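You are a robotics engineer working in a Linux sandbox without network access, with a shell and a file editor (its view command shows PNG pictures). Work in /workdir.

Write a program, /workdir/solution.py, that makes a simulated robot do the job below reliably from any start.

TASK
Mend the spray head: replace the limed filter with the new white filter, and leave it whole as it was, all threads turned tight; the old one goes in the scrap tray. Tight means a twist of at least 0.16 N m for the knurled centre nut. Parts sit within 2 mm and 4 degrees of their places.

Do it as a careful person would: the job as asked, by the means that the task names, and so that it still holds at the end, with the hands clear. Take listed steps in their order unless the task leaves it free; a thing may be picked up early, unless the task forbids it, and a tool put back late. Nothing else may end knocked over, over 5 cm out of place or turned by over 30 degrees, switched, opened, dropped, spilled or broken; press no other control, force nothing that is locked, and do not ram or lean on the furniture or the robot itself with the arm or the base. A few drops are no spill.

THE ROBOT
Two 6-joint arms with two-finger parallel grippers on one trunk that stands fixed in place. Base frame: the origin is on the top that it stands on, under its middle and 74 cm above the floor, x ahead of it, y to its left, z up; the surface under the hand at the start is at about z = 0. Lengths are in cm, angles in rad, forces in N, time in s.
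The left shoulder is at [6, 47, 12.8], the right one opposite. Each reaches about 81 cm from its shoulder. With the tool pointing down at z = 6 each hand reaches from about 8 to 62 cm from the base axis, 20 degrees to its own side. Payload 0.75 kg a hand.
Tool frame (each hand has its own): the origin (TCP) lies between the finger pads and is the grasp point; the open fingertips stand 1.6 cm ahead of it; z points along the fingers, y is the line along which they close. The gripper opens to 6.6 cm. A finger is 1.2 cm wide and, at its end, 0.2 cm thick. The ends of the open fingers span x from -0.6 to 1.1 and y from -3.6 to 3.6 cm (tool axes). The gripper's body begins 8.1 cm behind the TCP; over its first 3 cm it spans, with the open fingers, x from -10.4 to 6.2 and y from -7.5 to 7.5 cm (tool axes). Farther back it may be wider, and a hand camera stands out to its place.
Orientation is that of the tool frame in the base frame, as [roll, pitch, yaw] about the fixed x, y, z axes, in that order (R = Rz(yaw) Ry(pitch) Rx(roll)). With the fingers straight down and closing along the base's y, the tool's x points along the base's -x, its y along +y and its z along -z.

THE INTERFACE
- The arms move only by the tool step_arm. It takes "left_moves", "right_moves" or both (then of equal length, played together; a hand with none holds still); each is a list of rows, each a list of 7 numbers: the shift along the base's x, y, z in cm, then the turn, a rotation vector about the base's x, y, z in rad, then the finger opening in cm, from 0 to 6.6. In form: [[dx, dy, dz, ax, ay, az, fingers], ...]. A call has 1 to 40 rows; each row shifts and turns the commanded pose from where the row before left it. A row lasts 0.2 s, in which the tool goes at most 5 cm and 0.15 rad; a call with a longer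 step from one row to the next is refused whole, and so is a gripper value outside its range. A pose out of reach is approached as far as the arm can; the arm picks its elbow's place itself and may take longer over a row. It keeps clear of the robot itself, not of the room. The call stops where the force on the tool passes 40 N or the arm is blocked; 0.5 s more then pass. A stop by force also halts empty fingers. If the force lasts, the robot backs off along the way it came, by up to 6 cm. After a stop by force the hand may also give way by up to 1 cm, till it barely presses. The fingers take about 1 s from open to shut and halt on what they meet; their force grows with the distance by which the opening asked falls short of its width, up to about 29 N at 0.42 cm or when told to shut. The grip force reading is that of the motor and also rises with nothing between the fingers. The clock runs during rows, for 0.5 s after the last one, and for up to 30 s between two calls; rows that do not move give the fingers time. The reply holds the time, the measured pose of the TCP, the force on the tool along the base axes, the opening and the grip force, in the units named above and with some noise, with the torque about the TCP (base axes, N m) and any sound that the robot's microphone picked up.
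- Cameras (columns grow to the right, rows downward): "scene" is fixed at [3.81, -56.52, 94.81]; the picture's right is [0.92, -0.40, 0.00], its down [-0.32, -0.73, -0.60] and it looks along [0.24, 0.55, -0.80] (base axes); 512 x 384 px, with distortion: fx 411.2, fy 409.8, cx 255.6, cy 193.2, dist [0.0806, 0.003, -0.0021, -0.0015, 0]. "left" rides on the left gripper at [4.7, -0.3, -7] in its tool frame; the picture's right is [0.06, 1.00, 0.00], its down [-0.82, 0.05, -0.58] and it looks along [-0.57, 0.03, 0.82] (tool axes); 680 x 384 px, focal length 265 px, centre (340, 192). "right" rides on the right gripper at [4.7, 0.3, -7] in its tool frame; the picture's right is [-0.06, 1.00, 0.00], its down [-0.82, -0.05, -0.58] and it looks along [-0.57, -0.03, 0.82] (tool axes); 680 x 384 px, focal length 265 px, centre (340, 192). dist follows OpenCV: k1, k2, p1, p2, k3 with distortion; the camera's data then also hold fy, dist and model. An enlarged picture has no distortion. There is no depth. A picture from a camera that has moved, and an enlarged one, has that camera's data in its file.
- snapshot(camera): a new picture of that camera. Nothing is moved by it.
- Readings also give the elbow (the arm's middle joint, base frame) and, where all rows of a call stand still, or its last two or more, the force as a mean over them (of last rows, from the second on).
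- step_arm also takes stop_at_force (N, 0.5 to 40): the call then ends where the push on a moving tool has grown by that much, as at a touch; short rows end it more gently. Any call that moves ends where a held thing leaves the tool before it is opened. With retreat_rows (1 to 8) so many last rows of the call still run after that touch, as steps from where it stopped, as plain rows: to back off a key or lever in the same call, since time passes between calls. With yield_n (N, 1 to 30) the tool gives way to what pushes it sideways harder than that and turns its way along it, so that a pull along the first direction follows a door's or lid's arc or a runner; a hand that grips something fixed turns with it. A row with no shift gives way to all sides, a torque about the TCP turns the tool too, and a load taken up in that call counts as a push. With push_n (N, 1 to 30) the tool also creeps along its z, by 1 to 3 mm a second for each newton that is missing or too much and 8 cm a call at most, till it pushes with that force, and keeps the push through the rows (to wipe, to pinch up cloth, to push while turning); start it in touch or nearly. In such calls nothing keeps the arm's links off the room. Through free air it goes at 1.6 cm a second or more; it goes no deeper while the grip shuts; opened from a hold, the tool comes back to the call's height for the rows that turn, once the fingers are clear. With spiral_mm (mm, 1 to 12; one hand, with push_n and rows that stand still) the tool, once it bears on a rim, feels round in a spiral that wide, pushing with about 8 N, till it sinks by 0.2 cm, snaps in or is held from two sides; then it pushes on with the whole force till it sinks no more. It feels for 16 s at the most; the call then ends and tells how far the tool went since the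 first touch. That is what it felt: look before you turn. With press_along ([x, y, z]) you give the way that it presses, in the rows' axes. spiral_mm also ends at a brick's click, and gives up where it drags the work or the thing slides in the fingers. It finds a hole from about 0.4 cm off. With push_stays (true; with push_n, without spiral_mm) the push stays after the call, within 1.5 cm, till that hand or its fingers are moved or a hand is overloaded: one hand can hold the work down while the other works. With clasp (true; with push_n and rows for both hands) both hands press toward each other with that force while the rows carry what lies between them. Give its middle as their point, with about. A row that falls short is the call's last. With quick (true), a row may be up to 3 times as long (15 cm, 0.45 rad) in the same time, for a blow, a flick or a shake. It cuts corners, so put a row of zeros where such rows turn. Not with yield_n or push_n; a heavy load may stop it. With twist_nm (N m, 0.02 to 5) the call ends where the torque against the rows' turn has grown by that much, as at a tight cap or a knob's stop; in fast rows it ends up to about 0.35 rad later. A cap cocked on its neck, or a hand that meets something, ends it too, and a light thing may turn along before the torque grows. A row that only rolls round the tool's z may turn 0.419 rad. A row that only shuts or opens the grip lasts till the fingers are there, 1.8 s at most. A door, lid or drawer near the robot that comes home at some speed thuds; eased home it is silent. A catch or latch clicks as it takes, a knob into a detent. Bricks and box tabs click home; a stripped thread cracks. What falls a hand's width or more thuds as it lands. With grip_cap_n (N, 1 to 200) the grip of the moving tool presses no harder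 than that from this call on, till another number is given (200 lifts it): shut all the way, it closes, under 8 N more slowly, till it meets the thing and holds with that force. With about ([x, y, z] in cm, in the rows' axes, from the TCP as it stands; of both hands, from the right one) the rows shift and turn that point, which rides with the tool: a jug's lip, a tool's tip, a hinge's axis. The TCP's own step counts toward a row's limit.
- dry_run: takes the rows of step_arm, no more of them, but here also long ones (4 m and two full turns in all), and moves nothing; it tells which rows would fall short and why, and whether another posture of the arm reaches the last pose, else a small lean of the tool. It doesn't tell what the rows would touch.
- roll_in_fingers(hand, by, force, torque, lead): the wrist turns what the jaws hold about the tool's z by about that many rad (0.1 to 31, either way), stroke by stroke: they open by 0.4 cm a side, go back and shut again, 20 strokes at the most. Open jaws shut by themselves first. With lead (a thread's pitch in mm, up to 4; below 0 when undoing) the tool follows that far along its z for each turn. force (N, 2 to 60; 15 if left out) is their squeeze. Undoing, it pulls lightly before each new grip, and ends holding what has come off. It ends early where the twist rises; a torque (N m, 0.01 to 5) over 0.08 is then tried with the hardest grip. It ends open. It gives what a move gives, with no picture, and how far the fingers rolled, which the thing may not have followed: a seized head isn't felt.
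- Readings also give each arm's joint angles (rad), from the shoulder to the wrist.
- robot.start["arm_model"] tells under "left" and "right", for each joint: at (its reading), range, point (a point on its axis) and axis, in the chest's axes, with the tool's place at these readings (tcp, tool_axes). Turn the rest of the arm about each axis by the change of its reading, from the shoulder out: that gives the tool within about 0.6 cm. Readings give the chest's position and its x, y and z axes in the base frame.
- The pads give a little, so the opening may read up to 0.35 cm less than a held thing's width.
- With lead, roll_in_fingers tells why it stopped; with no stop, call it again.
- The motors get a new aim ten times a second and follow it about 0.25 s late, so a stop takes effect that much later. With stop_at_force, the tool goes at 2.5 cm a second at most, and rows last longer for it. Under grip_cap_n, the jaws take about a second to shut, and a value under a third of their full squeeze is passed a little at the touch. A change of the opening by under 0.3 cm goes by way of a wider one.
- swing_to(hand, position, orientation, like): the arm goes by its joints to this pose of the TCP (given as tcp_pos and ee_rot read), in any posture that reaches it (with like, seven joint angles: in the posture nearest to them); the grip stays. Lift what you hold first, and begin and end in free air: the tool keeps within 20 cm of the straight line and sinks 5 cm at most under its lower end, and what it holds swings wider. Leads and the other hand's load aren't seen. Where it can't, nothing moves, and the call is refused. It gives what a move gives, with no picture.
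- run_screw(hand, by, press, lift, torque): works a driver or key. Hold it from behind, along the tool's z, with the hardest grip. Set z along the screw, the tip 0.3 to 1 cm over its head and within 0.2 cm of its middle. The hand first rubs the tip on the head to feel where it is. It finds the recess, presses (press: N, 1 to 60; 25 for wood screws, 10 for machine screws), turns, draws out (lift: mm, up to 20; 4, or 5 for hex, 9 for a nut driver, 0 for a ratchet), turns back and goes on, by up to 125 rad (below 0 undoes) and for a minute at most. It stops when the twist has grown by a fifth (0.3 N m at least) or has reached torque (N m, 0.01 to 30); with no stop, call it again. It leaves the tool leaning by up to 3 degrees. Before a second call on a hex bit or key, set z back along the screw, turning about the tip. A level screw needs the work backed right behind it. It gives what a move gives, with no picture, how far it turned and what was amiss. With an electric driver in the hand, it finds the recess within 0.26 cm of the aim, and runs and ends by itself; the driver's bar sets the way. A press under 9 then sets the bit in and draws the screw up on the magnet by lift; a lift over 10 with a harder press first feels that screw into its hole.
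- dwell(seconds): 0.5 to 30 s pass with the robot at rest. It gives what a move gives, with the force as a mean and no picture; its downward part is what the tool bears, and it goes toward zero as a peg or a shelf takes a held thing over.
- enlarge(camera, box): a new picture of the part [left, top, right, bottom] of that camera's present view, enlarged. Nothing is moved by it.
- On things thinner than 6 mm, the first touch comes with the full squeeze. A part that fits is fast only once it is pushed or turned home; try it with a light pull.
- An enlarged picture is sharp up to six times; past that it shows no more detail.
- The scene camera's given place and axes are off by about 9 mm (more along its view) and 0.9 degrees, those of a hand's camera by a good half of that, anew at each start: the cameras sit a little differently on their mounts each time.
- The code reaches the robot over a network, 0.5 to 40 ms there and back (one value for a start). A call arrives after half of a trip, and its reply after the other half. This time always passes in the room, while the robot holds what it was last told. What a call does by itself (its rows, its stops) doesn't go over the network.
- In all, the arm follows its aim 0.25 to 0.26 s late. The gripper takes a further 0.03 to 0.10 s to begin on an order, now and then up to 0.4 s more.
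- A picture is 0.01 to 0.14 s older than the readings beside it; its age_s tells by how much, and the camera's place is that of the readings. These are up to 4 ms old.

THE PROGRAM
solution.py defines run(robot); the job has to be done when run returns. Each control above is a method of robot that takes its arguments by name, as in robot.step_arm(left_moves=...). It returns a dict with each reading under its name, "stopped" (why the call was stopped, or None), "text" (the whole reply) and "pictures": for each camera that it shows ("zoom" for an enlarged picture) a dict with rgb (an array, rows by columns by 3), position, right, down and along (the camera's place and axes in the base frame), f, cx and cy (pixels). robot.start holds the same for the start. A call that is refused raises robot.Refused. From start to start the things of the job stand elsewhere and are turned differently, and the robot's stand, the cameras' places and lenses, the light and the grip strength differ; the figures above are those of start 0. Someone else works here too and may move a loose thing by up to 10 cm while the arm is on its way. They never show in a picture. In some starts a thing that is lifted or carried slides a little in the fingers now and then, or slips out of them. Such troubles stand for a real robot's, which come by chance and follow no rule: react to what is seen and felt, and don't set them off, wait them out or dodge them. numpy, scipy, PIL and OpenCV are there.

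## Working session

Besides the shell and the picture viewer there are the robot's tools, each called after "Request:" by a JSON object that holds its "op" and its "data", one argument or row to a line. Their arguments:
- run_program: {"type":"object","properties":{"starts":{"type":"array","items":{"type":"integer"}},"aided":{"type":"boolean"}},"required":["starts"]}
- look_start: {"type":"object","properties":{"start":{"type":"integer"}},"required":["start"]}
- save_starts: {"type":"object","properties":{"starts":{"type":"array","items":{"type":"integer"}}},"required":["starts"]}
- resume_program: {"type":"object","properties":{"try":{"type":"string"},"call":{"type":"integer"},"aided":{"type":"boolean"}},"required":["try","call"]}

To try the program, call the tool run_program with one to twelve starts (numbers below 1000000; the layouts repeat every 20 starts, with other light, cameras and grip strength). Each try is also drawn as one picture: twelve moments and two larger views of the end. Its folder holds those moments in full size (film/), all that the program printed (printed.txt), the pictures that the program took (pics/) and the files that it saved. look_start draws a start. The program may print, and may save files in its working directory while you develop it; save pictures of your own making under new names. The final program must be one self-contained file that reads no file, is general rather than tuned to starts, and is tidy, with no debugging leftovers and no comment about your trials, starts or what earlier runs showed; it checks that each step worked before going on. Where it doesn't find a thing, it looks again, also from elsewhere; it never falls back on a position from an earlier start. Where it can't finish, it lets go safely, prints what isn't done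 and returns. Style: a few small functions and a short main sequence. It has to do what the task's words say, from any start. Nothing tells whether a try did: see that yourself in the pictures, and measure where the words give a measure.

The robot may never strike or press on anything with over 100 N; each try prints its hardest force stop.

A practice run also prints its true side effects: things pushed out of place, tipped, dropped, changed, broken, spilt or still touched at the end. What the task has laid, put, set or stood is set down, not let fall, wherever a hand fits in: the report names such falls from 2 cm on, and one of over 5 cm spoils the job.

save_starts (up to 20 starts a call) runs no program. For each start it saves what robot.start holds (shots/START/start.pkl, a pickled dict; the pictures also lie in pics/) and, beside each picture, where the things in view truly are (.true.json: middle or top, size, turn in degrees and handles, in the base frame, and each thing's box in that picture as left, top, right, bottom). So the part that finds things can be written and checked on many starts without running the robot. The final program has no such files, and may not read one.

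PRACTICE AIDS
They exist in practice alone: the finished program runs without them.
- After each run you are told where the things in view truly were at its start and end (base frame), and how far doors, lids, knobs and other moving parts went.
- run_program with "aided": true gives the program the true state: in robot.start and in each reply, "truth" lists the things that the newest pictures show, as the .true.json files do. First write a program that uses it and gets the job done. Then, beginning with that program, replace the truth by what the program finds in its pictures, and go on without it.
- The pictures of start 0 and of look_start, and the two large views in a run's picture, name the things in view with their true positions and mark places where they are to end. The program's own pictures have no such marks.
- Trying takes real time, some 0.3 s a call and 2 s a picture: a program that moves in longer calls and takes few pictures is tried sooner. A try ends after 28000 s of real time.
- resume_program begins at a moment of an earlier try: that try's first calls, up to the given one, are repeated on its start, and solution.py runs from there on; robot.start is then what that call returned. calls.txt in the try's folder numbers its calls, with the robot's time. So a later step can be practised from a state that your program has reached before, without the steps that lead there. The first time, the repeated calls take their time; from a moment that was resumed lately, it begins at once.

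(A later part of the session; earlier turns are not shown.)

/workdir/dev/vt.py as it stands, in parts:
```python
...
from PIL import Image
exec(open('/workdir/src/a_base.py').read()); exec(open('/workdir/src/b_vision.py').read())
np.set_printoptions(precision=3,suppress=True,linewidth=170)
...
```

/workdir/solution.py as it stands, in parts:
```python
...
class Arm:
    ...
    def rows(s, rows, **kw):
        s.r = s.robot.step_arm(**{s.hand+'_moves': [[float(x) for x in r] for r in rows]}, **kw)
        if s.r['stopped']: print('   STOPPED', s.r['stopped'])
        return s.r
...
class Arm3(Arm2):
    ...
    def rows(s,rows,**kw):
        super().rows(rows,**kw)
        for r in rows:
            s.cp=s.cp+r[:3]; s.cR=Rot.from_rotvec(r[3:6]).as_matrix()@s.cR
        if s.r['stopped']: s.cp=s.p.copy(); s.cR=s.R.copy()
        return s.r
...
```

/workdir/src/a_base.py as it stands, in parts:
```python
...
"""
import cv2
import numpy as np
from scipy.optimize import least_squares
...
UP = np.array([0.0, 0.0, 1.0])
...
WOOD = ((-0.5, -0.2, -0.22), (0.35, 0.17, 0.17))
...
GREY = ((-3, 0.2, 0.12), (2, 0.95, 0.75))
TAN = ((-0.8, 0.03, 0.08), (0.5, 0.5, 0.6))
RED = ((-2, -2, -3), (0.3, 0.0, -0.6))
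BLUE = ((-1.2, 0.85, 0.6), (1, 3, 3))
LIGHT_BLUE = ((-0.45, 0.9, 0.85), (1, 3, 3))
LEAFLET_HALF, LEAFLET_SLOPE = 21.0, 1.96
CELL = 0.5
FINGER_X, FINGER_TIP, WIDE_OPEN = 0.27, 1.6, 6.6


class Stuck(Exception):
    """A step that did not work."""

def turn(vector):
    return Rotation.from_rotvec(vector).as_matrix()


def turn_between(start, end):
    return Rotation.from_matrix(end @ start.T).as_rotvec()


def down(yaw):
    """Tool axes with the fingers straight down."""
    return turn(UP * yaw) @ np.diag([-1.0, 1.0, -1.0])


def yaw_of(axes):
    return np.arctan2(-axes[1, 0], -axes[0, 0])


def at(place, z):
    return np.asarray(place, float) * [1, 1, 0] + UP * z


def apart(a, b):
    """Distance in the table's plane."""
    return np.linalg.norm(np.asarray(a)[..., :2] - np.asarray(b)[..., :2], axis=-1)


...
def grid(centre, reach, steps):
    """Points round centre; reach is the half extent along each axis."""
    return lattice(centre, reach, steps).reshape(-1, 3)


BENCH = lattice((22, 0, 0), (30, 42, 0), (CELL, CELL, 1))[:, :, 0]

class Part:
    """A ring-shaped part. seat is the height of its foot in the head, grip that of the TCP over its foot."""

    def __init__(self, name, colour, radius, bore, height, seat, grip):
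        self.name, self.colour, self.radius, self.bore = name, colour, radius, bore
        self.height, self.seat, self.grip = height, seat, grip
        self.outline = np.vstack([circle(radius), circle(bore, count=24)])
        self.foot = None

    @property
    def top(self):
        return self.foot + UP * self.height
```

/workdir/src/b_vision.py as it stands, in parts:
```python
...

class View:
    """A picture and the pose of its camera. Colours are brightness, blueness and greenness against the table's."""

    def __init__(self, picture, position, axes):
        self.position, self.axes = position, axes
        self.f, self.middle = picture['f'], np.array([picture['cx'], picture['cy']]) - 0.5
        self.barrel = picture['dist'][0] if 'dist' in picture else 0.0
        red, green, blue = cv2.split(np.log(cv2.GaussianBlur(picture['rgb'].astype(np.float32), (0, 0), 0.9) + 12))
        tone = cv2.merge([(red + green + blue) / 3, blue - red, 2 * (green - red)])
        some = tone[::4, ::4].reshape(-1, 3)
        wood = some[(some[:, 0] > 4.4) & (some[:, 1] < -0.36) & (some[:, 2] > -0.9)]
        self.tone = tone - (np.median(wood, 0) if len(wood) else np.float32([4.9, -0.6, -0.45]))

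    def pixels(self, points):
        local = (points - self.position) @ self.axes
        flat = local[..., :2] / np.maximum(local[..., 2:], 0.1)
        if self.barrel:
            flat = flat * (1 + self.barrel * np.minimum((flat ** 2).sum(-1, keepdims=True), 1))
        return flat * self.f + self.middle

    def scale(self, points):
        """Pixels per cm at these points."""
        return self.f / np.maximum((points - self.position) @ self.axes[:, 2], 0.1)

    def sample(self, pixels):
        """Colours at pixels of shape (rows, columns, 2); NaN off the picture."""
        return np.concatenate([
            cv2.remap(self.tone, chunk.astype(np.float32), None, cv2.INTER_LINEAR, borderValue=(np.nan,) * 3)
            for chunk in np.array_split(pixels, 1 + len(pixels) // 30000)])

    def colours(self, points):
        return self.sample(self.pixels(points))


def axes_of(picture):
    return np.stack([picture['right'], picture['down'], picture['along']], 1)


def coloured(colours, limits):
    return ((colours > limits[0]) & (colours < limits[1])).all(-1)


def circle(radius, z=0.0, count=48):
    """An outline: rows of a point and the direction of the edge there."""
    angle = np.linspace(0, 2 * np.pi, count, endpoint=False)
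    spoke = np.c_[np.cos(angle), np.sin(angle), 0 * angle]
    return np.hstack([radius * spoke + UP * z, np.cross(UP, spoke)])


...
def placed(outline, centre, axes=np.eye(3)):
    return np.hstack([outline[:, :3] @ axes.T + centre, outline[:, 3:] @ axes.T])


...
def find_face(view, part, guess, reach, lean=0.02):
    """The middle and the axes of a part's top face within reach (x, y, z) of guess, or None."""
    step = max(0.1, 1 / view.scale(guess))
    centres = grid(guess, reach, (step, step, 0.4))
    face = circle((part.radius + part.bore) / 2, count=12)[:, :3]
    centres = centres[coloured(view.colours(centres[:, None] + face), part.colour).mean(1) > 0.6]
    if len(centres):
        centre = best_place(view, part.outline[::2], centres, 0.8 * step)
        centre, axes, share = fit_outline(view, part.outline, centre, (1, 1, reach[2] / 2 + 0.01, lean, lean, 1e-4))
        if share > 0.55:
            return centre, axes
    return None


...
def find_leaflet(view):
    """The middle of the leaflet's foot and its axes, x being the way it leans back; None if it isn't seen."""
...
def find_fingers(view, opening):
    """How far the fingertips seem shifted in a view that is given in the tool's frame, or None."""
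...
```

```bash
cd /workdir && python3 - <<'E'
s=open('src/b_vision.py').read()
a=s.index('class View'); b=s.index('    def pixels')
s=s[:a]+'''class View:
    """A picture and the pose of its camera."""

    def __init__(self, picture, position, axes):
        self.rgb, self.position, self.axes = picture['rgb'], position, axes
        self.f, self.middle = picture['f'], np.array([picture['cx'], picture['cy']]) - 0.5
        self.barrel = picture['dist'][0] if 'dist' in picture else 0.0

    @cached_property
    def tone(self):
        """Brightness, blueness and greenness, against those of the table."""
        red, green, blue = cv2.split(np.log(cv2.GaussianBlur(self.rgb.astype(np.float32), (0, 0), 0.9) + 12))
        tone = cv2.merge([(red + green + blue) / 3, blue - red, 2 * (green - red)])
        some = tone[::4, ::4].reshape(-1, 3)
        wood = some[(some[:, 0] > 4.4) & (some[:, 1] < -0.36) & (some[:, 2] > -0.9)]
        return tone - (np.median(wood, 0) if len(wood) else np.float32([4.9, -0.6, -0.45]))

    def enlarged(self, robot, camera, centre, radius):
        """A new picture from this pose that shows a ball round centre as large as it fits."""
        size = np.array(self.rgb.shape[1::-1])
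        half = size / 2 * np.clip(2 * radius * self.scale(centre) / size[1], 1 / 6, 1)
        middle = np.clip(self.pixels(centre), half, size - half)
        box = [round(edge) for edge in (*(middle - half), *(middle + half))]
        return View(robot.enlarge(camera=camera, box=box)['pictures']['zoom'], self.position, self.axes)

'''+s[b:]
s=s.replace("""    face = circle((part.radius + part.bore) / 2, count=12)[:, :3]
    centres = centres[coloured(view.colours(centres[:, None] + face), part.colour).mean(1) > 0.6]
""","""    centres = centres[coloured(view.colours(centres[:, None] + part.face), part.colour).mean(1) > 0.6]
""")
open('src/b_vision.py','w').write(s)
s=open('src/a_base.py').read()
s=s.replace('import cv2\n','from functools import cached_property\n\nimport cv2\n')
s=s[:s.index('class Part')].rstrip()+'\n'
s=s.replace("FINGER_X, FINGER_TIP, WIDE_OPEN = 0.27, 1.6, 6.6\n","FINGER_X, FINGER_TIP, WIDE_OPEN = 0.27, 1.6, 6.6\nCARRY, SURVEY = 18.5, 25.0\nSTUD_TOP, TRAY_FLOOR = 13.0, 0.4\nTHREAD, RISE_PER_RAD = 37.0, 0.02\n")
open('src/a_base.py','w').write(s)
E
cat > src/c_arm.py <<'E'


# ---------------------------------------------------------------- arms

class Chain:
    """The kinematics of an arm's six joints."""

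    JOINTS = [0, 1, 3, 4, 5, 6]

    def __init__(self, start, hand):
        model, chest = start['arm_model'][hand], np.array(start['chest position'])
        self.zero, points, axes = (np.array(model[key])[self.JOINTS] for key in ('at', 'point', 'axis'))
        self.points, self.axes = points + chest, axes / np.linalg.norm(axes, axis=1, keepdims=True)
        self.tcp = model['tcp'] + chest
        self.tool = Rotation.from_matrix(np.transpose(model['tool_axes'])).as_matrix()
        self.roll_sense = np.sign(self.axes[5] @ self.tool[:, 2])

    def pose(self, angles):
        """The TCP, the tool's axes and the Jacobian."""
        rotation, shift, points, axes = np.eye(3), np.zeros(3), [], []
        for point, axis, step in zip(self.points, self.axes, turn(self.axes * (angles - self.zero)[:, None])):
            points.append(rotation @ point + shift)
            axes.append(rotation @ axis)
            rotation, shift = rotation @ step, shift + rotation @ (point - step @ point)
        tcp = rotation @ self.tcp + shift
        return tcp, rotation @ self.tool, np.hstack([np.cross(axes, tcp - points), axes]).T

    def solve(self, place, axes, angles):
        """The joint angles for a pose, in the posture of the given ones."""
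        for _ in range(80):
            tcp, tool, jacobian = self.pose(angles)
            change = np.linalg.solve(jacobian, np.r_[place - tcp, turn_between(tool, axes)])
            angles = angles + change / max(1, np.abs(change[:5]).max() / 0.2)
            if np.abs(change).max() < 1e-6:
                return np.r_[angles[:5], (angles[5] + np.pi) % (2 * np.pi) - np.pi]
        raise Stuck('a place is out of reach')


class Arm:
    """An arm with its camera. tcp and axes are its readings, corrected by the calibration."""

    FRICTION = np.array([2, 16, 8, 3, 7, 6]) * 1e-3
    ROLL_LIMIT = 2.85

    def __init__(self, robot, hand):
        self.robot, self.hand, self.chain = robot, hand, Chain(robot.start, hand)
        self.shoulder = self.chain.points[1]
        self.offsets, self.rise, self.calibrated = np.zeros(6), 0.0, False
        self.sag = np.array([0, 0, -0.01, 0, 0, 0])
        self.opening, self.held = WIDE_OPEN, None
        self.read(robot.start)
        self.aim = self.measured
        self.picture = robot.start['pictures'][hand]
        self.lens = (self.picture['position'] - self.tcp) @ self.axes
        self.lens_axes = self.axes.T @ axes_of(self.picture)

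    def read(self, reply):
        place, turned, angles, self.gap, force, torque = (reply[f'{self.hand}_{name}'] for name in (
            'tcp_pos', 'ee_rot', 'joint angles', 'finger_gap', 'contact_force', 'wrist_torque'))
        self.measured = np.array(place), Rotation.from_euler('xyz', turned).as_matrix()
        self.angles = self.chain.solve(*self.measured, np.array(angles)[Chain.JOINTS])
        self.lift, self.twist = force[2], torque[2]
        self.tcp, self.axes = self.true_pose(self.angles)

    def true_pose(self, angles):
        tcp, axes, _ = self.chain.pose(angles + self.offsets)
        return tcp + UP * self.rise, axes

    def look(self, centre, radius):
        view = View(self.picture, self.tcp + self.axes @ self.lens, self.axes @ self.lens_axes)
        return view.enlarged(self.robot, self.hand, centre, radius)

    def find_lens(self):
        """Tell from the open fingers where the camera sits on its mount."""
        view = View(self.picture, self.lens, self.lens_axes).enlarged(self.robot, self.hand, UP * FINGER_TIP, 4.5)
        shift = find_fingers(view, self.gap)
        if shift is not None:
            self.lens = self.lens - shift
        return shift is not None

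    def calibrate(self, sightings):
        """Fit the joints' offsets and the camera's tilt to sightings of marks on one thing, and return its place.

        A sighting is the joint angles, the mark in the tool's frame, and the mark from the thing's place on the table.
        """
        def misses(values):
            self.offsets, self.rise = values[:6], values[6]
            found = []
            for angles, seen, mark in sightings:
                tcp, axes = self.true_pose(angles)
                ray = seen - self.lens
                off = seen + np.cross(values[7:10], seen - tip) - (mark + [*values[10:], 0] - tcp) @ axes
                found.append((off - 0.8 * ray * (off @ ray) / (ray @ ray)) * 12 / np.linalg.norm(ray))
            return np.concatenate(found)

        def costs(values):
            return np.r_[misses(values) / 0.03, values / spread, (self.true_pose(self.angles)[0] - self.measured[0]) / 0.4]

        tip = UP * FINGER_TIP
        spread = np.array([0.04, 0.03, 0.03, 0.06, 0.06, 0.06, 0.4, 0.007, 0.007, 0.007, 100, 100])
        values = least_squares(costs, np.zeros(12), x_scale=spread).x
        if np.abs(misses(values)).max() > 0.15:
            self.offsets, self.rise = np.zeros(6), 0.0
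            raise Stuck('the pictures of the calibration disagree')
        swing = turn(values[7:10])
        self.lens, self.lens_axes = tip + swing @ (self.lens - tip), swing @ self.lens_axes
        self.tcp, self.axes = self.true_pose(self.angles)
        self.calibrated = True
        return np.array([*values[10:], 0])

    def send(self, rows, **options):
        """Play rows of shift and turn. Returns whether they were stopped short."""
        for first in range(0, len(rows), 40):
            chunk = np.array(rows[first:first + 40], float)
            reply = self.robot.step_arm(**{f'{self.hand}_moves': [[*row, self.opening] for row in chunk.tolist()]}, **options)
            self.read(reply)
            for row in chunk:
                self.aim = self.aim[0] + row[:3], turn(row[3:]) @ self.aim[1]
            if reply['stopped']:
                self.aim = self.measured
            if self.held and (self.gap < 2 * self.held.radius - 0.7 or 'left the tool' in str(reply['stopped'])):
                part, self.held = self.held, None
                part.foot = at(self.tcp, 0)
                raise Stuck(f'the {part.name} is not in the fingers')
            if reply['stopped']:
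                return True
        return False

    def nearest(self, place):
        """The place, or the nearest one at its height that the hand reaches pointing down."""
        reach = np.sqrt(59.2 ** 2 - (place[2] + 20 - self.shoulder[2]) ** 2)
        return at(self.shoulder + (place - self.shoulder) * min(1, reach / apart(place, self.shoulder)), place[2])

    def turns_to(self, place, yaw):
        """Whether the wrist's roll reaches this yaw at that place."""
        heading = np.arctan2(*(place - self.shoulder)[1::-1])
        return abs((yaw - heading + np.pi) % (2 * np.pi) - np.pi) < self.ROLL_LIMIT - 0.2

    def move(self, place, axes, speed=4.0, creep=False):
        """Go straight toward a pose. Joints with far to go are aimed past it by their friction, unless it creeps."""
        before, aimed = self.angles, self.chain.solve(*self.aim, self.angles)
        goal = self.chain.solve(self.nearest(place) - UP * self.rise, axes, before + self.offsets) - self.offsets
        need = goal - before
        far = (np.abs(need) > 0.008) & (not creep)
        command = np.where(far, goal + self.sag + np.sign(need) * self.FRICTION, aimed + 0.85 * need)
        shift = self.chain.pose(command)[0] - self.aim[0]
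        swing = np.linalg.norm(self.turns(aimed, command, 4), axis=1).sum()
        count = int(max(np.linalg.norm(shift) / speed, swing / 0.135)) + 1
        if self.send([np.r_[shift / count, step] for step in self.turns(aimed, command, count)]):
            raise Stuck(f'the {self.hand} arm was stopped on its way')
        went = self.angles - before
        free = far & (np.abs(went) > 0.005) & (np.abs(need) < 0.3)
        self.sag = np.where(free, command - self.angles - np.sign(went) * self.FRICTION, self.sag)

    def turns(self, start, end, count):
        axes = [self.chain.pose(angles)[1] for angles in np.linspace(start, end, count + 1)]
        return [turn_between(a, b) for a, b in zip(axes, axes[1:])]

    def settle(self, place, axes, within=0.08, speed=2.5):
        """Move until the hand is over the place, and about at its height."""
        for _ in range(6):
            self.move(place, axes, speed)
            goal = self.nearest(place)
            if apart(self.tcp, goal) < within and abs(self.tcp[2] - goal[2]) < 2.5 * within:
                return

    def lower(self, place, axes):
        """Creep down to a place. Returns whether something held the hand up before it got there."""
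        free = self.lift
        for _ in range(int((self.tcp[2] - place[2]) / 0.4) + 4):
            if self.tcp[2] < place[2] + 0.08:
                return False
            self.move(at(place, max(place[2], self.tcp[2] - 0.55)), axes, 0.4, creep=True)
            if self.lift > max(free, 1.5) + 4.5:
                break
        return self.tcp[2] > place[2] + 0.08

    def rise_to(self, z):
        """Go straight up; slowly at first, where a part may still be on the stud."""
        place, axes = self.tcp, self.axes
        for height, speed in ((place[2] + 2, 0.7), (z, 2.5)):
            if self.tcp[2] < z - 1:
                self.move(at(place, min(z, height)), axes, speed)

    def travel(self, place, yaw):
        """Go to a place by way of the carrying height, in a bow round the post."""
        if apart(self.tcp, place) > 1.5 or abs(yaw - yaw_of(self.axes)) > 0.2:
            self.rise_to(CARRY)
            for point, heading in ((self.tcp, yaw_of(self.axes)), (place, yaw)):
                if np.hypot(*point[:2]) < 16:
                    self.move(at(point * 17 / np.hypot(*point[:2]), max(CARRY, point[2])), down(heading))
        self.move(at(place, max(CARRY, place[2])), down(yaw))

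    def park(self):
        self.travel(at(self.shoulder + [22, 0, 0], SURVEY + 2), 0)

    def spin(self, angle, rate=0.41, **options):
        """Roll the wrist, as far as its range allows; above 0 is clockwise from above. Returns how far, and if stopped."""
        before = self.angles[5] * self.chain.roll_sense
        angle = np.clip(angle, -self.ROLL_LIMIT - before, self.ROLL_LIMIT - before)
        count = int(abs(angle) / rate) + 1
        stopped = self.send([np.r_[0, 0, 0, self.aim[1][:, 2] * angle / count]] * count, **options)
        return self.angles[5] * self.chain.roll_sense - before, stopped

    def open(self, opening=WIDE_OPEN):
        self.held, self.opening = None, min(opening, WIDE_OPEN)
        self.send([np.zeros(6)])

    def grip(self, part):
        self.opening = 0.0
        self.send([np.zeros(6)])
        if not -0.55 < self.gap - 2 * part.radius < 0.15:
            self.open(2 * part.radius + 1)
            raise Stuck(f'the fingers did not close on the {part.name}')
        self.held = part
E
cat > src/d_bench.py <<'E'


# ---------------------------------------------------------------- the bench

class Part:
    """A ring-shaped part. seat is the height of its foot in the head, grip that of the TCP over its foot."""

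    def __init__(self, name, colour, radius, bore, height, seat=0.0, grip=0.0):
        self.name, self.colour, self.radius, self.bore = name, colour, radius, bore
        self.height, self.seat, self.grip = height, seat, grip
        self.outline = np.vstack([circle(radius)] + [circle(bore, count=24)] * (bore > 0))
        self.face = circle((radius + bore) / 2, count=12)[:, :3]
        self.foot = None

    @property
    def top(self):
        return self.foot + UP * self.height


def gripper_points(opening):
    """Points on the underside of the gripper, in the tool's frame."""
    fingers = [(np.clip(x, -2.5, 2.5), side * (opening / 2 + y), FINGER_TIP - h)
               for h in (0, 0.6, 1.2, 1.8, 2.4, 3, 4, 5, 6, 7.5) for side in (-1, 1)
               for x in (-0.3 - 0.22 * h, FINGER_X, 0.85 + 0.25 * h) for y in (0, 0.25 + 0.39 * h)]
    rail = grid((0, 0, -8.1), (2.3, 7.5, 0), (2.3, 1.5, 1))
    housing = grid((-6.4, 0, -9.0), (4, 2.5, 0), (2, 1.25, 1))
    camera = grid((4.7, 0, -7.0), (1.5, 1.3, 0), (1.5, 1.3, 1))
    return np.vstack([fingers, rail, housing, camera])


class Bench:
    """Where things are, and where the hands and the parts have room."""

    # The vice's base, tabs, jaws, spindle and handle: x and y range from the head's axis, and height.
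    VICE = [(-3.5, 3.5, -5, 5, 1.5), (-1.1, 1.1, -7.3, 7.3, 0.8), (-3, 3, -2.6, 2.6, 4.6),
            (3, 5.9, -0.5, 0.5, 3.9), (5.2, 5.75, -3.1, 3.1, 3.6)]

    def __init__(self, robot):
        self.robot = robot
        self.arms = [Arm(robot, 'left'), Arm(robot, 'right')]
        self.nut = Part('nut', GREY, 1.36, 0.425, 1.4, 11.8, 1.95)
        self.rose = Part('rose', GREY, 2.69, 0.55, 1.4, 10.4, 2.1)
        self.shell = Part('shell', GREY, 2.68, 2.4, 3.0, 7.8, 2.7)
        self.old = Part('limed filter', TAN, 1.65, 0.55, 2.5, 7.8, 2.35)
        self.new = Part('new filter', LIGHT_BLUE, 1.65, 0.55, 2.5, 7.8, 2.35)
        self.parts = [self.nut, self.rose, self.shell, self.old, self.new]
        self.crown = Part('spray head', GREY, 1.36, 0.425, 1.4, 11.8)
        self.crown.outline = np.vstack([self.nut.outline, circle(self.rose.radius, -1.4)])
        self.head = self.tray = self.leaflet = self.overview = None
        picture = robot.start['pictures']['scene']
        self.scene = View(picture, np.array(picture['position']), axes_of(picture))

    @property
    def main(self):
        """The arm that works on the head."""
        return self.arms[0]

    def look(self, centre, radius):
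        return self.scene.enlarged(self.robot, 'scene', centre, radius)

    def clear_for(self, arm):
        """Park the other arm."""
        for other in self.arms:
            if other is not arm and abs(other.tcp[1] - other.shoulder[1]) > 5:
                other.park()

    def views(self, around):
        """One view after the other: from the scene camera, then from the hands over all the bench."""
        self.clear_for(None)
        yield self.look(around, 16)
        yield self.look(np.array([22.0, 0, 0]), 36)
        stations = [np.array([x, y, SURVEY]) for y in (-22, -6, 6, 22) for x in (12, 22, 32)]
        for station in sorted(stations, key=lambda place: apart(place, around)):
            arm = min(self.arms, key=lambda arm: apart(arm.shoulder, station))
            self.clear_for(arm)
            arm.travel(station, 0)
            yield arm.look(station, 100)

    def search(self, name, finder, around):
        for view in self.views(around):
            found = finder(view)
            if found is not None:
                return found
        raise Stuck(f'the {name} is nowhere to be seen')

    def on_head(self, part):
        return apart(part.foot, self.head) < 1 and part.foot[2] > 5

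    def room(self, points, but=None):
        """For each point, the room between it and all things but one."""
        def over(aside, top):
            return np.maximum(aside, z - top)

        x, y, z = np.moveaxis(points - self.head, -1, 0)
        gaps = [over(np.max([x0 - x, x - x1, y0 - y, y - y1], 0), top) for x0, x1, y0, y1, top in self.VICE]
        rounds = [(self.head, 2.8, 8.3), (self.head, 0.5, STUD_TOP), ((0, 0), 5.2, 11), ((0, 0), 3.2, 100)]
        rounds += [(self.tray, 7.8, 3.3)] * (self.tray is not None)
        rounds += [(part.foot, part.radius, part.top[2]) for part in self.parts if part is not but and part.foot is not None]
        gaps += [over(apart(points, centre) - radius, top) for centre, radius, top in rounds]
        if self.leaflet:
            x, y, z = np.moveaxis((points - self.leaflet[0]) @ self.leaflet[1], -1, 0)
            gaps.append(np.max([z / LEAFLET_SLOPE - x - 0.7, np.abs(y) - LEAFLET_HALF - 2, z - 27.5], 0))
        return np.min(gaps, 0)

    def best_yaw(self, arm, part, place, opening):
        """The yaw that leaves the gripper most room with the part's axis and the TCP's height at place, and that room."""
        yaws = np.array([yaw for yaw in np.arange(-31, 32) * 0.1 if arm.turns_to(place, yaw)])
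        points = gripper_points(opening) - [FINGER_X, 0, 0]
        room = self.room(place + np.array([points @ down(yaw).T for yaw in yaws]), part).min(1)
        best = np.argmax(np.minimum(room, 2.5) - 0.08 * np.abs(yaws))
        return yaws[best], room[best]

    def plan_grip(self, arm, part):
        """The yaw, the opening and the TCP's height over the part's foot for taking it."""
        plans = []
        for spare, grip in ((1.6, part.grip), (0.8, part.grip), (0.8, part.height + 0.9)):
            opening = min(2 * part.radius + spare, WIDE_OPEN)
            yaw, room = self.best_yaw(arm, part, part.foot + UP * grip, opening)
            if self.on_head(part) or room > 0.6:
                return 0.0 if self.on_head(part) else yaw, opening, grip
            plans.append((room, yaw, opening, grip))
        return max(plans)[1:]

    def way_out(self, part):
        """The sideways shift that frees a part from what overhangs it."""
        shifts = np.vstack([np.zeros(3), circle(1.5, count=12)[:, :3]])
        room = self.room(part.foot + shifts[:, None] + circle(part.radius, 0.5)[:, :3], part).min(1)
        return shifts[0] if room[0] > 0.5 or self.on_head(part) else shifts[room.argmax()]

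    def free_spot(self, part, arms):
        """A place near the head where these arms can set the part down and take it up again."""
        spots = BENCH[::3, ::3].reshape(-1, 3)
        spots = spots[np.all([(apart(spots, arm.shoulder) < 53) & (apart(spots, arm.shoulder) > 25) for arm in arms], 0)]
        spots = spots[spots[:, 0] > 8]
        ring = circle(part.radius, 0.5, 12)[:, :3]
        points = gripper_points(min(2 * part.radius + 1.6, WIDE_OPEN)) - [0, 0, part.grip]
        room = np.max([self.room(spots[:, None] + points @ down(yaw).T, part).min(1) - 0.2 * abs(yaw)
                       for yaw in np.arange(-3, 4) * 0.8], 0)
        room = np.minimum(room, self.room(spots[:, None] + ring, part).min(1) - 1)
        score = np.minimum(room, 3.5) - 0.06 * apart(spots, self.head)
        score += 0.5 * coloured(self.overview.colours(spots[:, None] + 1.5 * ring * [1, 1, 0]), WOOD).mean(1)
        if len(arms) == 1:
            score -= 1.5 * np.all([apart(spots, arm.shoulder) < 59 for arm in self.arms], 0)
        if room[score.argmax()] < 0.3:
            raise Stuck(f'there is no room to set the {part.name} down')
        return spots[score.argmax()]
E
cat > src/e_job.py <<'E'


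# ---------------------------------------------------------------- finding things

def sight(arm, part, reach, depth=0.8):
    """Look at a part with the hand's camera and note where it is. Returns how far it leans."""
    view = arm.look(part.top, part.radius + min(reach, 4) + 0.6)
    found = find_face(view, part, part.top, (reach, reach, depth), lean=0.04)
    if found is None:
        raise Stuck(f'the {part.name} is not where it was')
    part.foot = found[0] - UP * part.height
    return np.hypot(*found[1][:2, 2])


def calibrate(bench, arm, part, z):
    """Look at a part, whose top is at height z, from several poses, and calibrate the arm by that."""
    screw = Part('screw', GREY, 0.48, 0, 0.8)
    marks = [np.array([0, y, screw.height]) for y in (-6.19, 6.19)] * (part is bench.crown)
    yaw = 0 if marks else bench.plan_grip(arm, part)[0]
    sightings = []
    for height, swing in ((24, 0), (20, 1.0), (20, -1.0), (17.5 if marks else 12, 0)):
        if swing and not (arm.turns_to(part.foot, yaw + swing) and bench.room(
                at(part.foot, height) + gripper_points(WIDE_OPEN) @ down(yaw + swing).T, part).min() > 1):
            swing = 0
        arm.move(at(part.foot, height), down(yaw + swing))
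        view = arm.look(part.top, 4.5)
        found = find_face(view, part, part.top, (2, 2, 1.2), lean=0.06)
        if found is None:
            raise Stuck(f'the {part.name} is not where it was')
        part.foot = found[0] - UP * part.height
        sightings.append((arm.angles, (found[0] - arm.tcp) @ arm.axes, UP * z))
        for mark in marks * (not swing):
            found = find_face(view, screw, at(part.foot, 0) + mark, (2, 2, 0))
            if found is not None:
                sightings.append((arm.angles, (found[0] - arm.tcp) @ arm.axes, mark))
    part.foot = at(arm.calibrate(sightings), z - part.height)


def find_head(bench):
    """Find the spray head, and calibrate the nearer arm and the scene camera on it."""
    crown = bench.crown
    crown.foot = at(bench.search('vice', lambda view: find_patch(view, BLUE, 2.5, (20, 250)), np.array([24.0, 8, 0])), crown.seat)
    bench.clear_for(None)
    in_scene = find_face(bench.look(crown.top, 11), crown, crown.top, (7, 7, 0))
    if in_scene is not None:
        crown.foot = at(in_scene[0], crown.seat)
    bench.arms.sort(key=lambda arm: apart(arm.shoulder, crown.foot) - 6 * (arm.hand == 'left'))
    bench.main.travel(at(crown.foot, SURVEY), 0)
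    sight(bench.main, crown, 7, 1.2)
    bench.head = at(crown.foot, 0)
    calibrate(bench, bench.main, crown, crown.seat + crown.height)
    bench.head = at(crown.foot, 0)
    if in_scene is not None:
        bench.scene.position += at(bench.head - in_scene[0], 0)
    for part in bench.parts[:4]:
        part.foot = at(bench.head, part.seat)


def find_loose(bench, part, around):
    """Search the table for a part."""
    def finder(view):
        found = find_face(view, part, np.array([22, 0, part.height]), (26, 36, 0))
        return found and at(found[0], 0)

    part.foot = bench.search(part.name, finder, around)


def find_tray(bench, around):
    bench.tray = at(bench.search('scrap tray', lambda view: find_patch(view, RED, 1.5, (70, 220)), around), 0)


def survey(bench):
    for arm in bench.arms:
        arm.park()
        if not arm.find_lens():
            arm.move(arm.tcp - [5, 0, 0], down(0.5))
            if not arm.find_lens():
                raise Stuck(f'the {arm.hand} camera does not show its fingers')
    bench.overview = bench.look(np.array([26.0, 6, 0]), 38)
    retry(lambda: find_head(bench))
    bench.leaflet = find_leaflet(bench.overview)
    tray = find_patch(bench.overview, RED, 1.5, (70, 220))
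    new = find_face(bench.overview, bench.new, np.array([22, 0, bench.new.height]), (26, 36, 0))
    if tray is None:
        find_tray(bench, bench.head - [0, 20, 0])
    else:
        bench.tray = at(tray, 0)
    if new is None:
        find_loose(bench, bench.new, bench.head)
    else:
        bench.new.foot = at(new[0], 0)


def retry(step, attempts=3):
    for left in reversed(range(attempts)):
        try:
            return step()
        except Stuck as trouble:
            print(f'{trouble}; trying again' if left else trouble)
            if not left:
                raise


# ---------------------------------------------------------------- moving parts

def pick(bench, arm, part):
    """Take a part from the head or the table and lift it clear."""
    bench.clear_for(arm)
    arm.open()
    arm.travel(part.foot, bench.plan_grip(arm, part)[0])
    if not bench.on_head(part):
        sight(arm, part, 12, 0.4)
        if not arm.calibrated:
            calibrate(bench, arm, part, part.height)
    yaw, opening, grip = bench.plan_grip(arm, part)
    axes = down(yaw)
    if not bench.on_head(part):
        arm.travel(part.foot, yaw)
        arm.opening = opening
        arm.move(at(part.foot, 11) - FINGER_X * axes[:, 0], axes, 2.5)
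        sight(arm, part, 1.5)
    arm.opening = opening
    inset = axes[:, 0] * (0.05 if part is bench.nut else FINGER_X)
    arm.settle(part.top + UP * 3 - inset, axes, 0.25)
    sight(arm, part, 1)
    arm.settle(part.top + UP * 2 - inset, axes, 0.12)
    if arm.lower(part.foot + UP * grip - inset, axes) and arm.tcp[2] > part.foot[2] + grip + 0.4:
        raise Stuck(f'the fingers met something on their way to the {part.name}')
    arm.grip(part)
    shift = bench.way_out(part)
    if shift.any():
        arm.move(arm.tcp + shift + UP * 0.25, axes, 0.4)
    arm.rise_to(CARRY)


def in_hand(arm):
    """The held part's foot and its axis, in the tool's frame."""
    part = arm.held
    guess = arm.tcp + arm.axes @ [FINGER_X, 0, part.grip - part.height]
    found = find_face(arm.look(guess, part.radius + 1.3), part, guess, (0.8, 0.8, 1.2), lean=0.1)
    if found is None:
        raise Stuck(f'the {part.name} sits badly in the fingers')
    axis = found[1][:, 2]
    return (found[0] - part.height * axis - arm.tcp) @ arm.axes, axis @ arm.axes


def upright(arm, yaw):
    """Tool axes that hold the part upright, and the TCP's place from the part's foot."""
    foot, axis = in_hand(arm)
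    lean = np.arctan2(axis[0], -axis[2])
    axes = down(yaw) @ turn([0, np.clip(lean - np.clip(lean, -0.02, 0.02), -0.3, 0.3), 0])
    return axes, -axes @ foot


def set_down(bench, arm, place):
    """Stand the held part at a place and let go."""
    part = arm.held
    opening = min(2 * part.radius + 1, WIDE_OPEN)
    yaw = bench.best_yaw(arm, part, place + UP * part.grip, opening)[0]
    arm.travel(place, yaw)
    axes, offset = upright(arm, yaw)
    arm.move(place + offset + UP * 7, axes, 2.5)
    arm.settle(place + offset + UP * 1.6, axes, 0.4)
    arm.lower(place + offset - UP * 1.2, axes)
    if arm.tcp[2] > place[2] + offset[2] + 1:
        raise Stuck(f'something is in the way of the {part.name}')
    part.foot = at(arm.tcp - offset, place[2])
    arm.open(opening)
    arm.rise_to(CARRY)


def slide_on(bench, arm, depth):
    """Bring the held part down over the stud until its foot is at this height."""
    part = arm.held
    axes, offset = upright(arm, yaw_of(arm.axes))
    arm.settle(at(bench.head, STUD_TOP + 1.5) + offset, axes, 0.15)
    arm.settle(at(bench.head, STUD_TOP + 0.5) + offset, axes, 0.07)
    nudges = [np.zeros(3)] + [nudge for size in (0.15, 0.3) for nudge in circle(size, count=6)[[0, 3, 1, 4, 2, 5], :3]]
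    for nudge in nudges:
        if nudge.any():
            arm.settle(at(bench.head, arm.tcp[2] - offset[2] + 0.6) + nudge + offset, axes, 0.07)
        arm.lower(at(bench.head, depth - 0.35) + nudge + offset, axes)
        if arm.tcp[2] - offset[2] < depth + 0.25:
            return
    raise Stuck(f'the {part.name} does not go on')


def set_aside(bench, part):
    pick(bench, bench.main, part)
    set_down(bench, bench.main, bench.free_spot(part, [bench.main]))


def fetch(bench, part, goal):
    """Get a part into a hand that reaches the goal, by way of a place between the arms if need be. Returns that arm."""
    def arm_for(place):
        return bench.main if apart(bench.main.shoulder, place) < 56 else min(bench.arms, key=lambda arm: apart(arm.shoulder, place))

    first, last = arm_for(part.foot), arm_for(goal)
    if first is not last and (bench.on_head(part) or apart(last.shoulder, part.foot) > 56):
        pick(bench, first, part)
        set_down(bench, first, bench.free_spot(part, bench.arms))
    pick(bench, last, part)
    return last


def scrap(bench, part):
    arm = fetch(bench, part, bench.tray)
    arm.travel(bench.tray, 0)
    tray = find_patch(arm.look(bench.tray, 100), RED, 1.5, (70, 220))
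    if tray is None:
        raise Stuck('the scrap tray is not where it was')
    bench.tray = at(tray, 0)
    set_down(bench, arm, at(tray, TRAY_FLOOR))
    sight(arm, part, 2)


def fit(bench, part):
    arm = fetch(bench, part, bench.head)
    arm.travel(bench.head, 0)
    slide_on(bench, arm, part.seat)
    part.foot = at(bench.head, part.seat)
    arm.open(2 * part.radius + 1.2)
    arm.move(at(bench.head, STUD_TOP + 3), down(0), 1.5)
    lean = sight(arm, part, 0.6)
    if apart(part.foot, bench.head) > 0.2 or abs(part.foot[2] - part.seat) > 0.3 or lean > 0.07:
        raise Stuck(f'the {part.name} does not sit right')


# ---------------------------------------------------------------- the nut

def regrip(bench, arm, foot, way):
    """Let go of the nut, wind the wrist back for a stroke this way, and grip again."""
    if arm.held:
        arm.open(3.8)
    arm.spin(-way * 7)
    arm.settle(at(bench.head, foot + bench.nut.grip), down(yaw_of(arm.axes)), 0.1)
    arm.grip(bench.nut)


def undo_nut(bench):
    arm, nut = bench.main, bench.nut
    bench.clear_for(arm)
    arm.opening = 4.2
    arm.travel(bench.head, 0)
    arm.settle(nut.top + UP * 2, down(0), 0.15)
    arm.lower(nut.foot + UP * (nut.grip + 0.15), down(0))
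    turned = 0.0
    for _ in range(12):
        regrip(bench, arm, nut.seat + RISE_PER_RAD * min(turned + 3, THREAD), -1)
        turned -= arm.spin(-7)[0]
        if turned > THREAD + 1:
            height = arm.tcp[2]
            arm.move(arm.tcp + UP * 0.7, arm.axes, 0.3)
            if arm.tcp[2] > height + 0.4:
                arm.rise_to(CARRY)
                return set_down(bench, arm, bench.free_spot(nut, [arm]))
    raise Stuck('the nut does not come off')


def do_up_nut(bench):
    nut = bench.nut
    arm = fetch(bench, nut, bench.head)
    arm.travel(bench.head, 0)
    arm.spin(-7)
    slide_on(bench, arm, nut.seat + RISE_PER_RAD * THREAD)
    nut.foot = at(bench.head, nut.seat)
    turned = 0.0
    for _ in range(12):
        angle, stopped = arm.spin(7, twist_nm=0.13)
        turned += angle
        if stopped:
            break
        regrip(bench, arm, nut.seat + RISE_PER_RAD * max(THREAD - turned, 0), 1)
    tighten(bench, arm)


def tighten(bench, arm):
    for _ in range(30):
        if arm.spin(0.12, 0.06)[0] < 0.03 and abs(arm.angles[5]) > arm.ROLL_LIMIT - 0.1:
            regrip(bench, arm, bench.nut.seat, 1)
        elif abs(arm.twist) > 0.32:
            arm.open(4.2)
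            arm.rise_to(CARRY)
            return
    raise Stuck('the nut does not get tight')


def run(robot):
    bench = Bench(robot)
    survey(bench)
    undo_nut(bench)
    set_aside(bench, bench.rose)
    set_aside(bench, bench.shell)
    scrap(bench, bench.old)
    for part in (bench.new, bench.shell, bench.rose):
        fit(bench, part)
    do_up_nut(bench)
    bench.clear_for(None)
E
cat > dev/hooks.py <<'E'


# ================= DEV HOOKS
import time as _time, pickle as _pickle, functools as _ft, traceback as _tb
from PIL import Image as _Image
np.set_printoptions(precision=2, suppress=True, linewidth=200)
_S = dict(t=0.0, n=0, calls=0, truth={}, depth=0, view=None)
_LOG = open('log.txt', 'w', buffering=1)
def _log(*a, show=False):
    s = f"{_S['t']:6.1f} #{_S['calls']:<4d}" + '  ' * _S['depth'] + ' '.join(str(x) for x in a)
    _LOG.write(s + '\n')
    if show: _print(s)
_print = print
def print(*a): _log('PRINT', *a, show=True)
_NAMES = {'nut': 'knurled centre nut', 'spray head': 'knurled centre nut', 'rose': 'spray rose', 'shell': 'chrome shell', 'limed filter': 'limed filter', 'new filter': 'white filter'}
class _Robot:
    def __init__(s, r): s.r = r; s.start = r.start; s.Refused = r.Refused
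    def __getattr__(s, name):
        def call(**kw):
            reply = getattr(s.r, name)(**kw); _S['calls'] += 1
            _S['t'] = reply.get('time_s', _S['t'])
            if reply.get('truth'): _S['truth'] = {t['name']: t for t in reply['truth'] if 'centre' in t}
            if reply.get('stopped'): _log('STOPPED', reply['stopped'], show='torque grew' not in reply['stopped'])
            for l in str(reply.get('text', '')).splitlines():
                if 'sound' in l.lower() or 'heard' in l.lower(): _log('SOUND', l[:200], show=True)
            return reply
        return call
def _tr(part):
    t = _S['truth'].get(_NAMES.get(part.name))
    return t and (np.array(t['centre']) + UP * part.height / 2, t.get('tilt'), t.get('yaw'))
def _save(view, tag, outline=None):
    _S['n'] += 1; name = f"v{_S['n']:03d}_{tag.replace(' ', '_')}"
    im = view.rgb.copy()
    if outline is not None:
        for u, v in view.pixels(outline[:, :3]):
            if abs(u) < 5000 and abs(v) < 5000: cv2.circle(im, (int(u * 16), int(v * 16)), 18, (255, 0, 0), -1, cv2.LINE_AA, 4)
    _Image.fromarray(im).save(name + '.jpg', quality=88)
    return name
_fit_outline = fit_outline
def fit_outline(*a, **k):
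    r = _fit_outline(*a, **k); _S['share'] = r[2]; _S['fit'] = r; return r
_find_face = find_face
def find_face(view, part, guess, reach, lean=0.02):
    _S['share'] = _S['fit'] = None; t = _time.process_time()
    r = _find_face(view, part, guess, reach, lean); f = _S['fit']
    name = _save(view, part.name, f and placed(part.outline, f[0], f[1]))
    _pickle.dump(dict(rgb=cv2.imencode('.png', view.rgb)[1], position=view.position, axes=view.axes, f=view.f, middle=view.middle, part=part.name, guess=guess, reach=reach, lean=lean, found=r, truth=_S['truth']), open(name + '.pkl', 'wb'))
    tr = _tr(part)
    _log('face', name, 'None' if r is None else r[0], 'share', _S['share'] and round(_S['share'], 2), 'lean', r and np.degrees(r[1][:2, 2]).round(1), 'off guess', r and r[0] - guess, 'err', tr and r and r[0] - tr[0], 'tilt', tr and tr[1], 'cpu', round(_time.process_time() - t, 1))
    return r
_find_patch = find_patch
def find_patch(view, colour, z, area):
    r = _find_patch(view, colour, z, area); t = _S['truth'].get('scrap tray')
    _log('patch', _save(view, 'patch'), r, t and colour is RED and t['centre']); return r
def _wrap(owner, name, show=False, after=None):
    f = getattr(owner, name) if owner else globals()[name]
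    @_ft.wraps(f)
    def g(*a, **k):
        args = [getattr(x, 'name', getattr(x, 'hand', x)) for x in a if not isinstance(x, Bench) and not callable(x) and not (isinstance(x, np.ndarray) and x.ndim > 1) and not isinstance(x, (list, View))]
        if not after: _log('>', name, *args, show=show)
        _S['depth'] += 1
        try: r = f(*a, **k)
        except Stuck as e: _log('!', name, e); raise
        finally: _S['depth'] -= 1
        if after: _log(name, *args, after(r, *a, **k), show=show)
        return r
    setattr(owner, name, g) if owner else globals().__setitem__(name, g)
def _state(r, s, *a, **k): return f'-> {r} tcp {s.tcp} tilt {np.degrees(s.axes[:2, 2]).round(1)} Fz {s.lift} Tz {s.twist} gap {s.gap} q6 {s.angles[5]:.2f}'
_wrap(Arm, 'move', after=lambda r, s, place, axes, *a, **k: f'{"creep" if k.get("creep") else ""} err {s.tcp - s.nearest(place)} rot {np.degrees(turn_between(axes, s.axes)).round(1)} Fz {s.lift} gap {s.gap}')
for _n in ('spin', 'grip', 'open', 'lower'): _wrap(Arm, _n, after=_state)
_wrap(Arm, 'calibrate', True, lambda r, s, S: f'{r} n {len(S)} offsets {np.degrees(s.offsets)} rise {s.rise:.2f} lens {s.lens}')
_wrap(Arm, 'find_lens', after=lambda r, s: f'{r} {s.lens} share {_S["share"]:.2f}')
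for _n in ('plan_grip', 'best_yaw', 'free_spot', 'way_out'): _wrap(Bench, _n, after=lambda r, *a: r)
for _n in ('in_hand', 'find_leaflet'): _wrap(None, _n, after=lambda r, *a: r and (r[0], r[1] if r[1].ndim == 1 else r[1][:, 0]))
for _n in ('pick', 'set_down', 'slide_on', 'calibrate', 'tighten'): _wrap(None, _n)
for _n in ('survey', 'undo_nut', 'set_aside', 'scrap', 'fit', 'do_up_nut', 'find_loose', 'find_tray'): _wrap(None, _n, True)
_run = run
def run(robot):
    try: _run(_Robot(robot))
    except Exception: _log(_tb.format_exc()[-900:], show=True)
    _log('END cpu', round(_time.process_time()), show=True)
E
cat > dev/build.sh <<'E'
#!/bin/bash
cd /workdir; cat src/*.py > solution.py
[ "$1" = final ] || cat dev/hooks.py >> solution.py
[ -n "$2" ] && cat "$2" >> solution.py
python3 -c "exec(open('solution.py').read())" && rm -f log.txt; wc -l solution.py
E
chmod +x dev/build.sh; dev/build.sh
```

```text
999 solution.py
```

Request:
{"op": "run_program", "data": {
  "starts": [4],
  "aided": true
}}

```text
start 4: the program ran to its end; ended at 36 s after 34 calls; force stops 0; side effects: none; picture: runs/019_start4/film.png
truly, at the start (base frame, cm): white filter middle [9.2, 7.6, 1.3], turned 3.0 degrees; chrome shell middle [30.8, 14.0, 9.3], turned -90.0 degrees; spray rose middle [30.8, 14.0, 11.1], turned -90.0 degrees; knurled centre nut middle [30.8, 14.0, 12.5], turned -90.0 degrees; scrap tray top [31.4, 0.7, 0.4], turned -78.0 degrees; leaflet middle [55.1, 17.3, 13.3], turned -87.0 degrees; scrap tray middle [31.4, 0.7, 1.5], turned -78.0 degrees
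truly, at the end (base frame, cm): white filter middle [9.2, 7.6, 1.3], turned 3.0 degrees; chrome shell middle [30.8, 14.0, 9.3], turned -90.0 degrees; spray rose middle [30.8, 14.0, 11.1], turned -90.0 degrees; knurled centre nut middle [30.8, 14.0, 12.5], turned -85.0 degrees; scrap tray top [31.4, 0.7, 0.4], turned -78.0 degrees; scrap tray middle [31.4, 0.7, 1.5], turned -78.0 degrees; leaflet middle [55.1, 17.3, 13.3], turned -87.0 degrees
   0.0 #0   > survey
  16.8 #17      calibrate left [30.4  13.78  0.  ] n 7 offsets [ 1.    0.5   0.43 -2.12 -0.08 -1.77] rise 0.24 lens [ 4.27 -0.34 -7.  ]
  16.8 #17  > undo_nut
  34.7 #33      STOPPED stopped in row 1 (left hand): the held thing left the tool; the commanded pose is now the measured one
  36.0 #34  Traceback (most recent call last):
  File "solution.py", line 997, in run
    try: _run(_Robot(robot))
         ~~~~^^^^^^^^^^^^^^^
  File "solution.py", line 911, in run
    undo_nut(bench)
    ~~~~~~~~^^^^^^^
  File "solution.py", line 980, in g
    try: r = f(*a, **k)
             ~^^^^^^^^^
  File "solution.py", line 869, in undo_nut
    regrip(bench, arm, nut.seat + RISE_PER_RAD * min(turned + 3, THREAD), -1)
    ~~~~~~^^^^^^^^^^^^^^^^^^^^^^^^^^^^^^^^^^^^^^^^^^^^^^^^^^^^^^^^^^^^^^^^^^^
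  File "solution.py", line 857, in regrip
    arm.grip(bench.nut)
    ~~~~~~~~^^^^^^^^^^^
  File "solution.py", line 980, in g
    try: r = f(*a, **k)
             ~^^^^^^^^^
  File "solution.py", line 473, in grip
    raise Stuck(f'the fingers did not close on the {part.name}')
<run_path>.Stuck: the fingers did not close on the nut

  36.0 #34  END cpu 7
```

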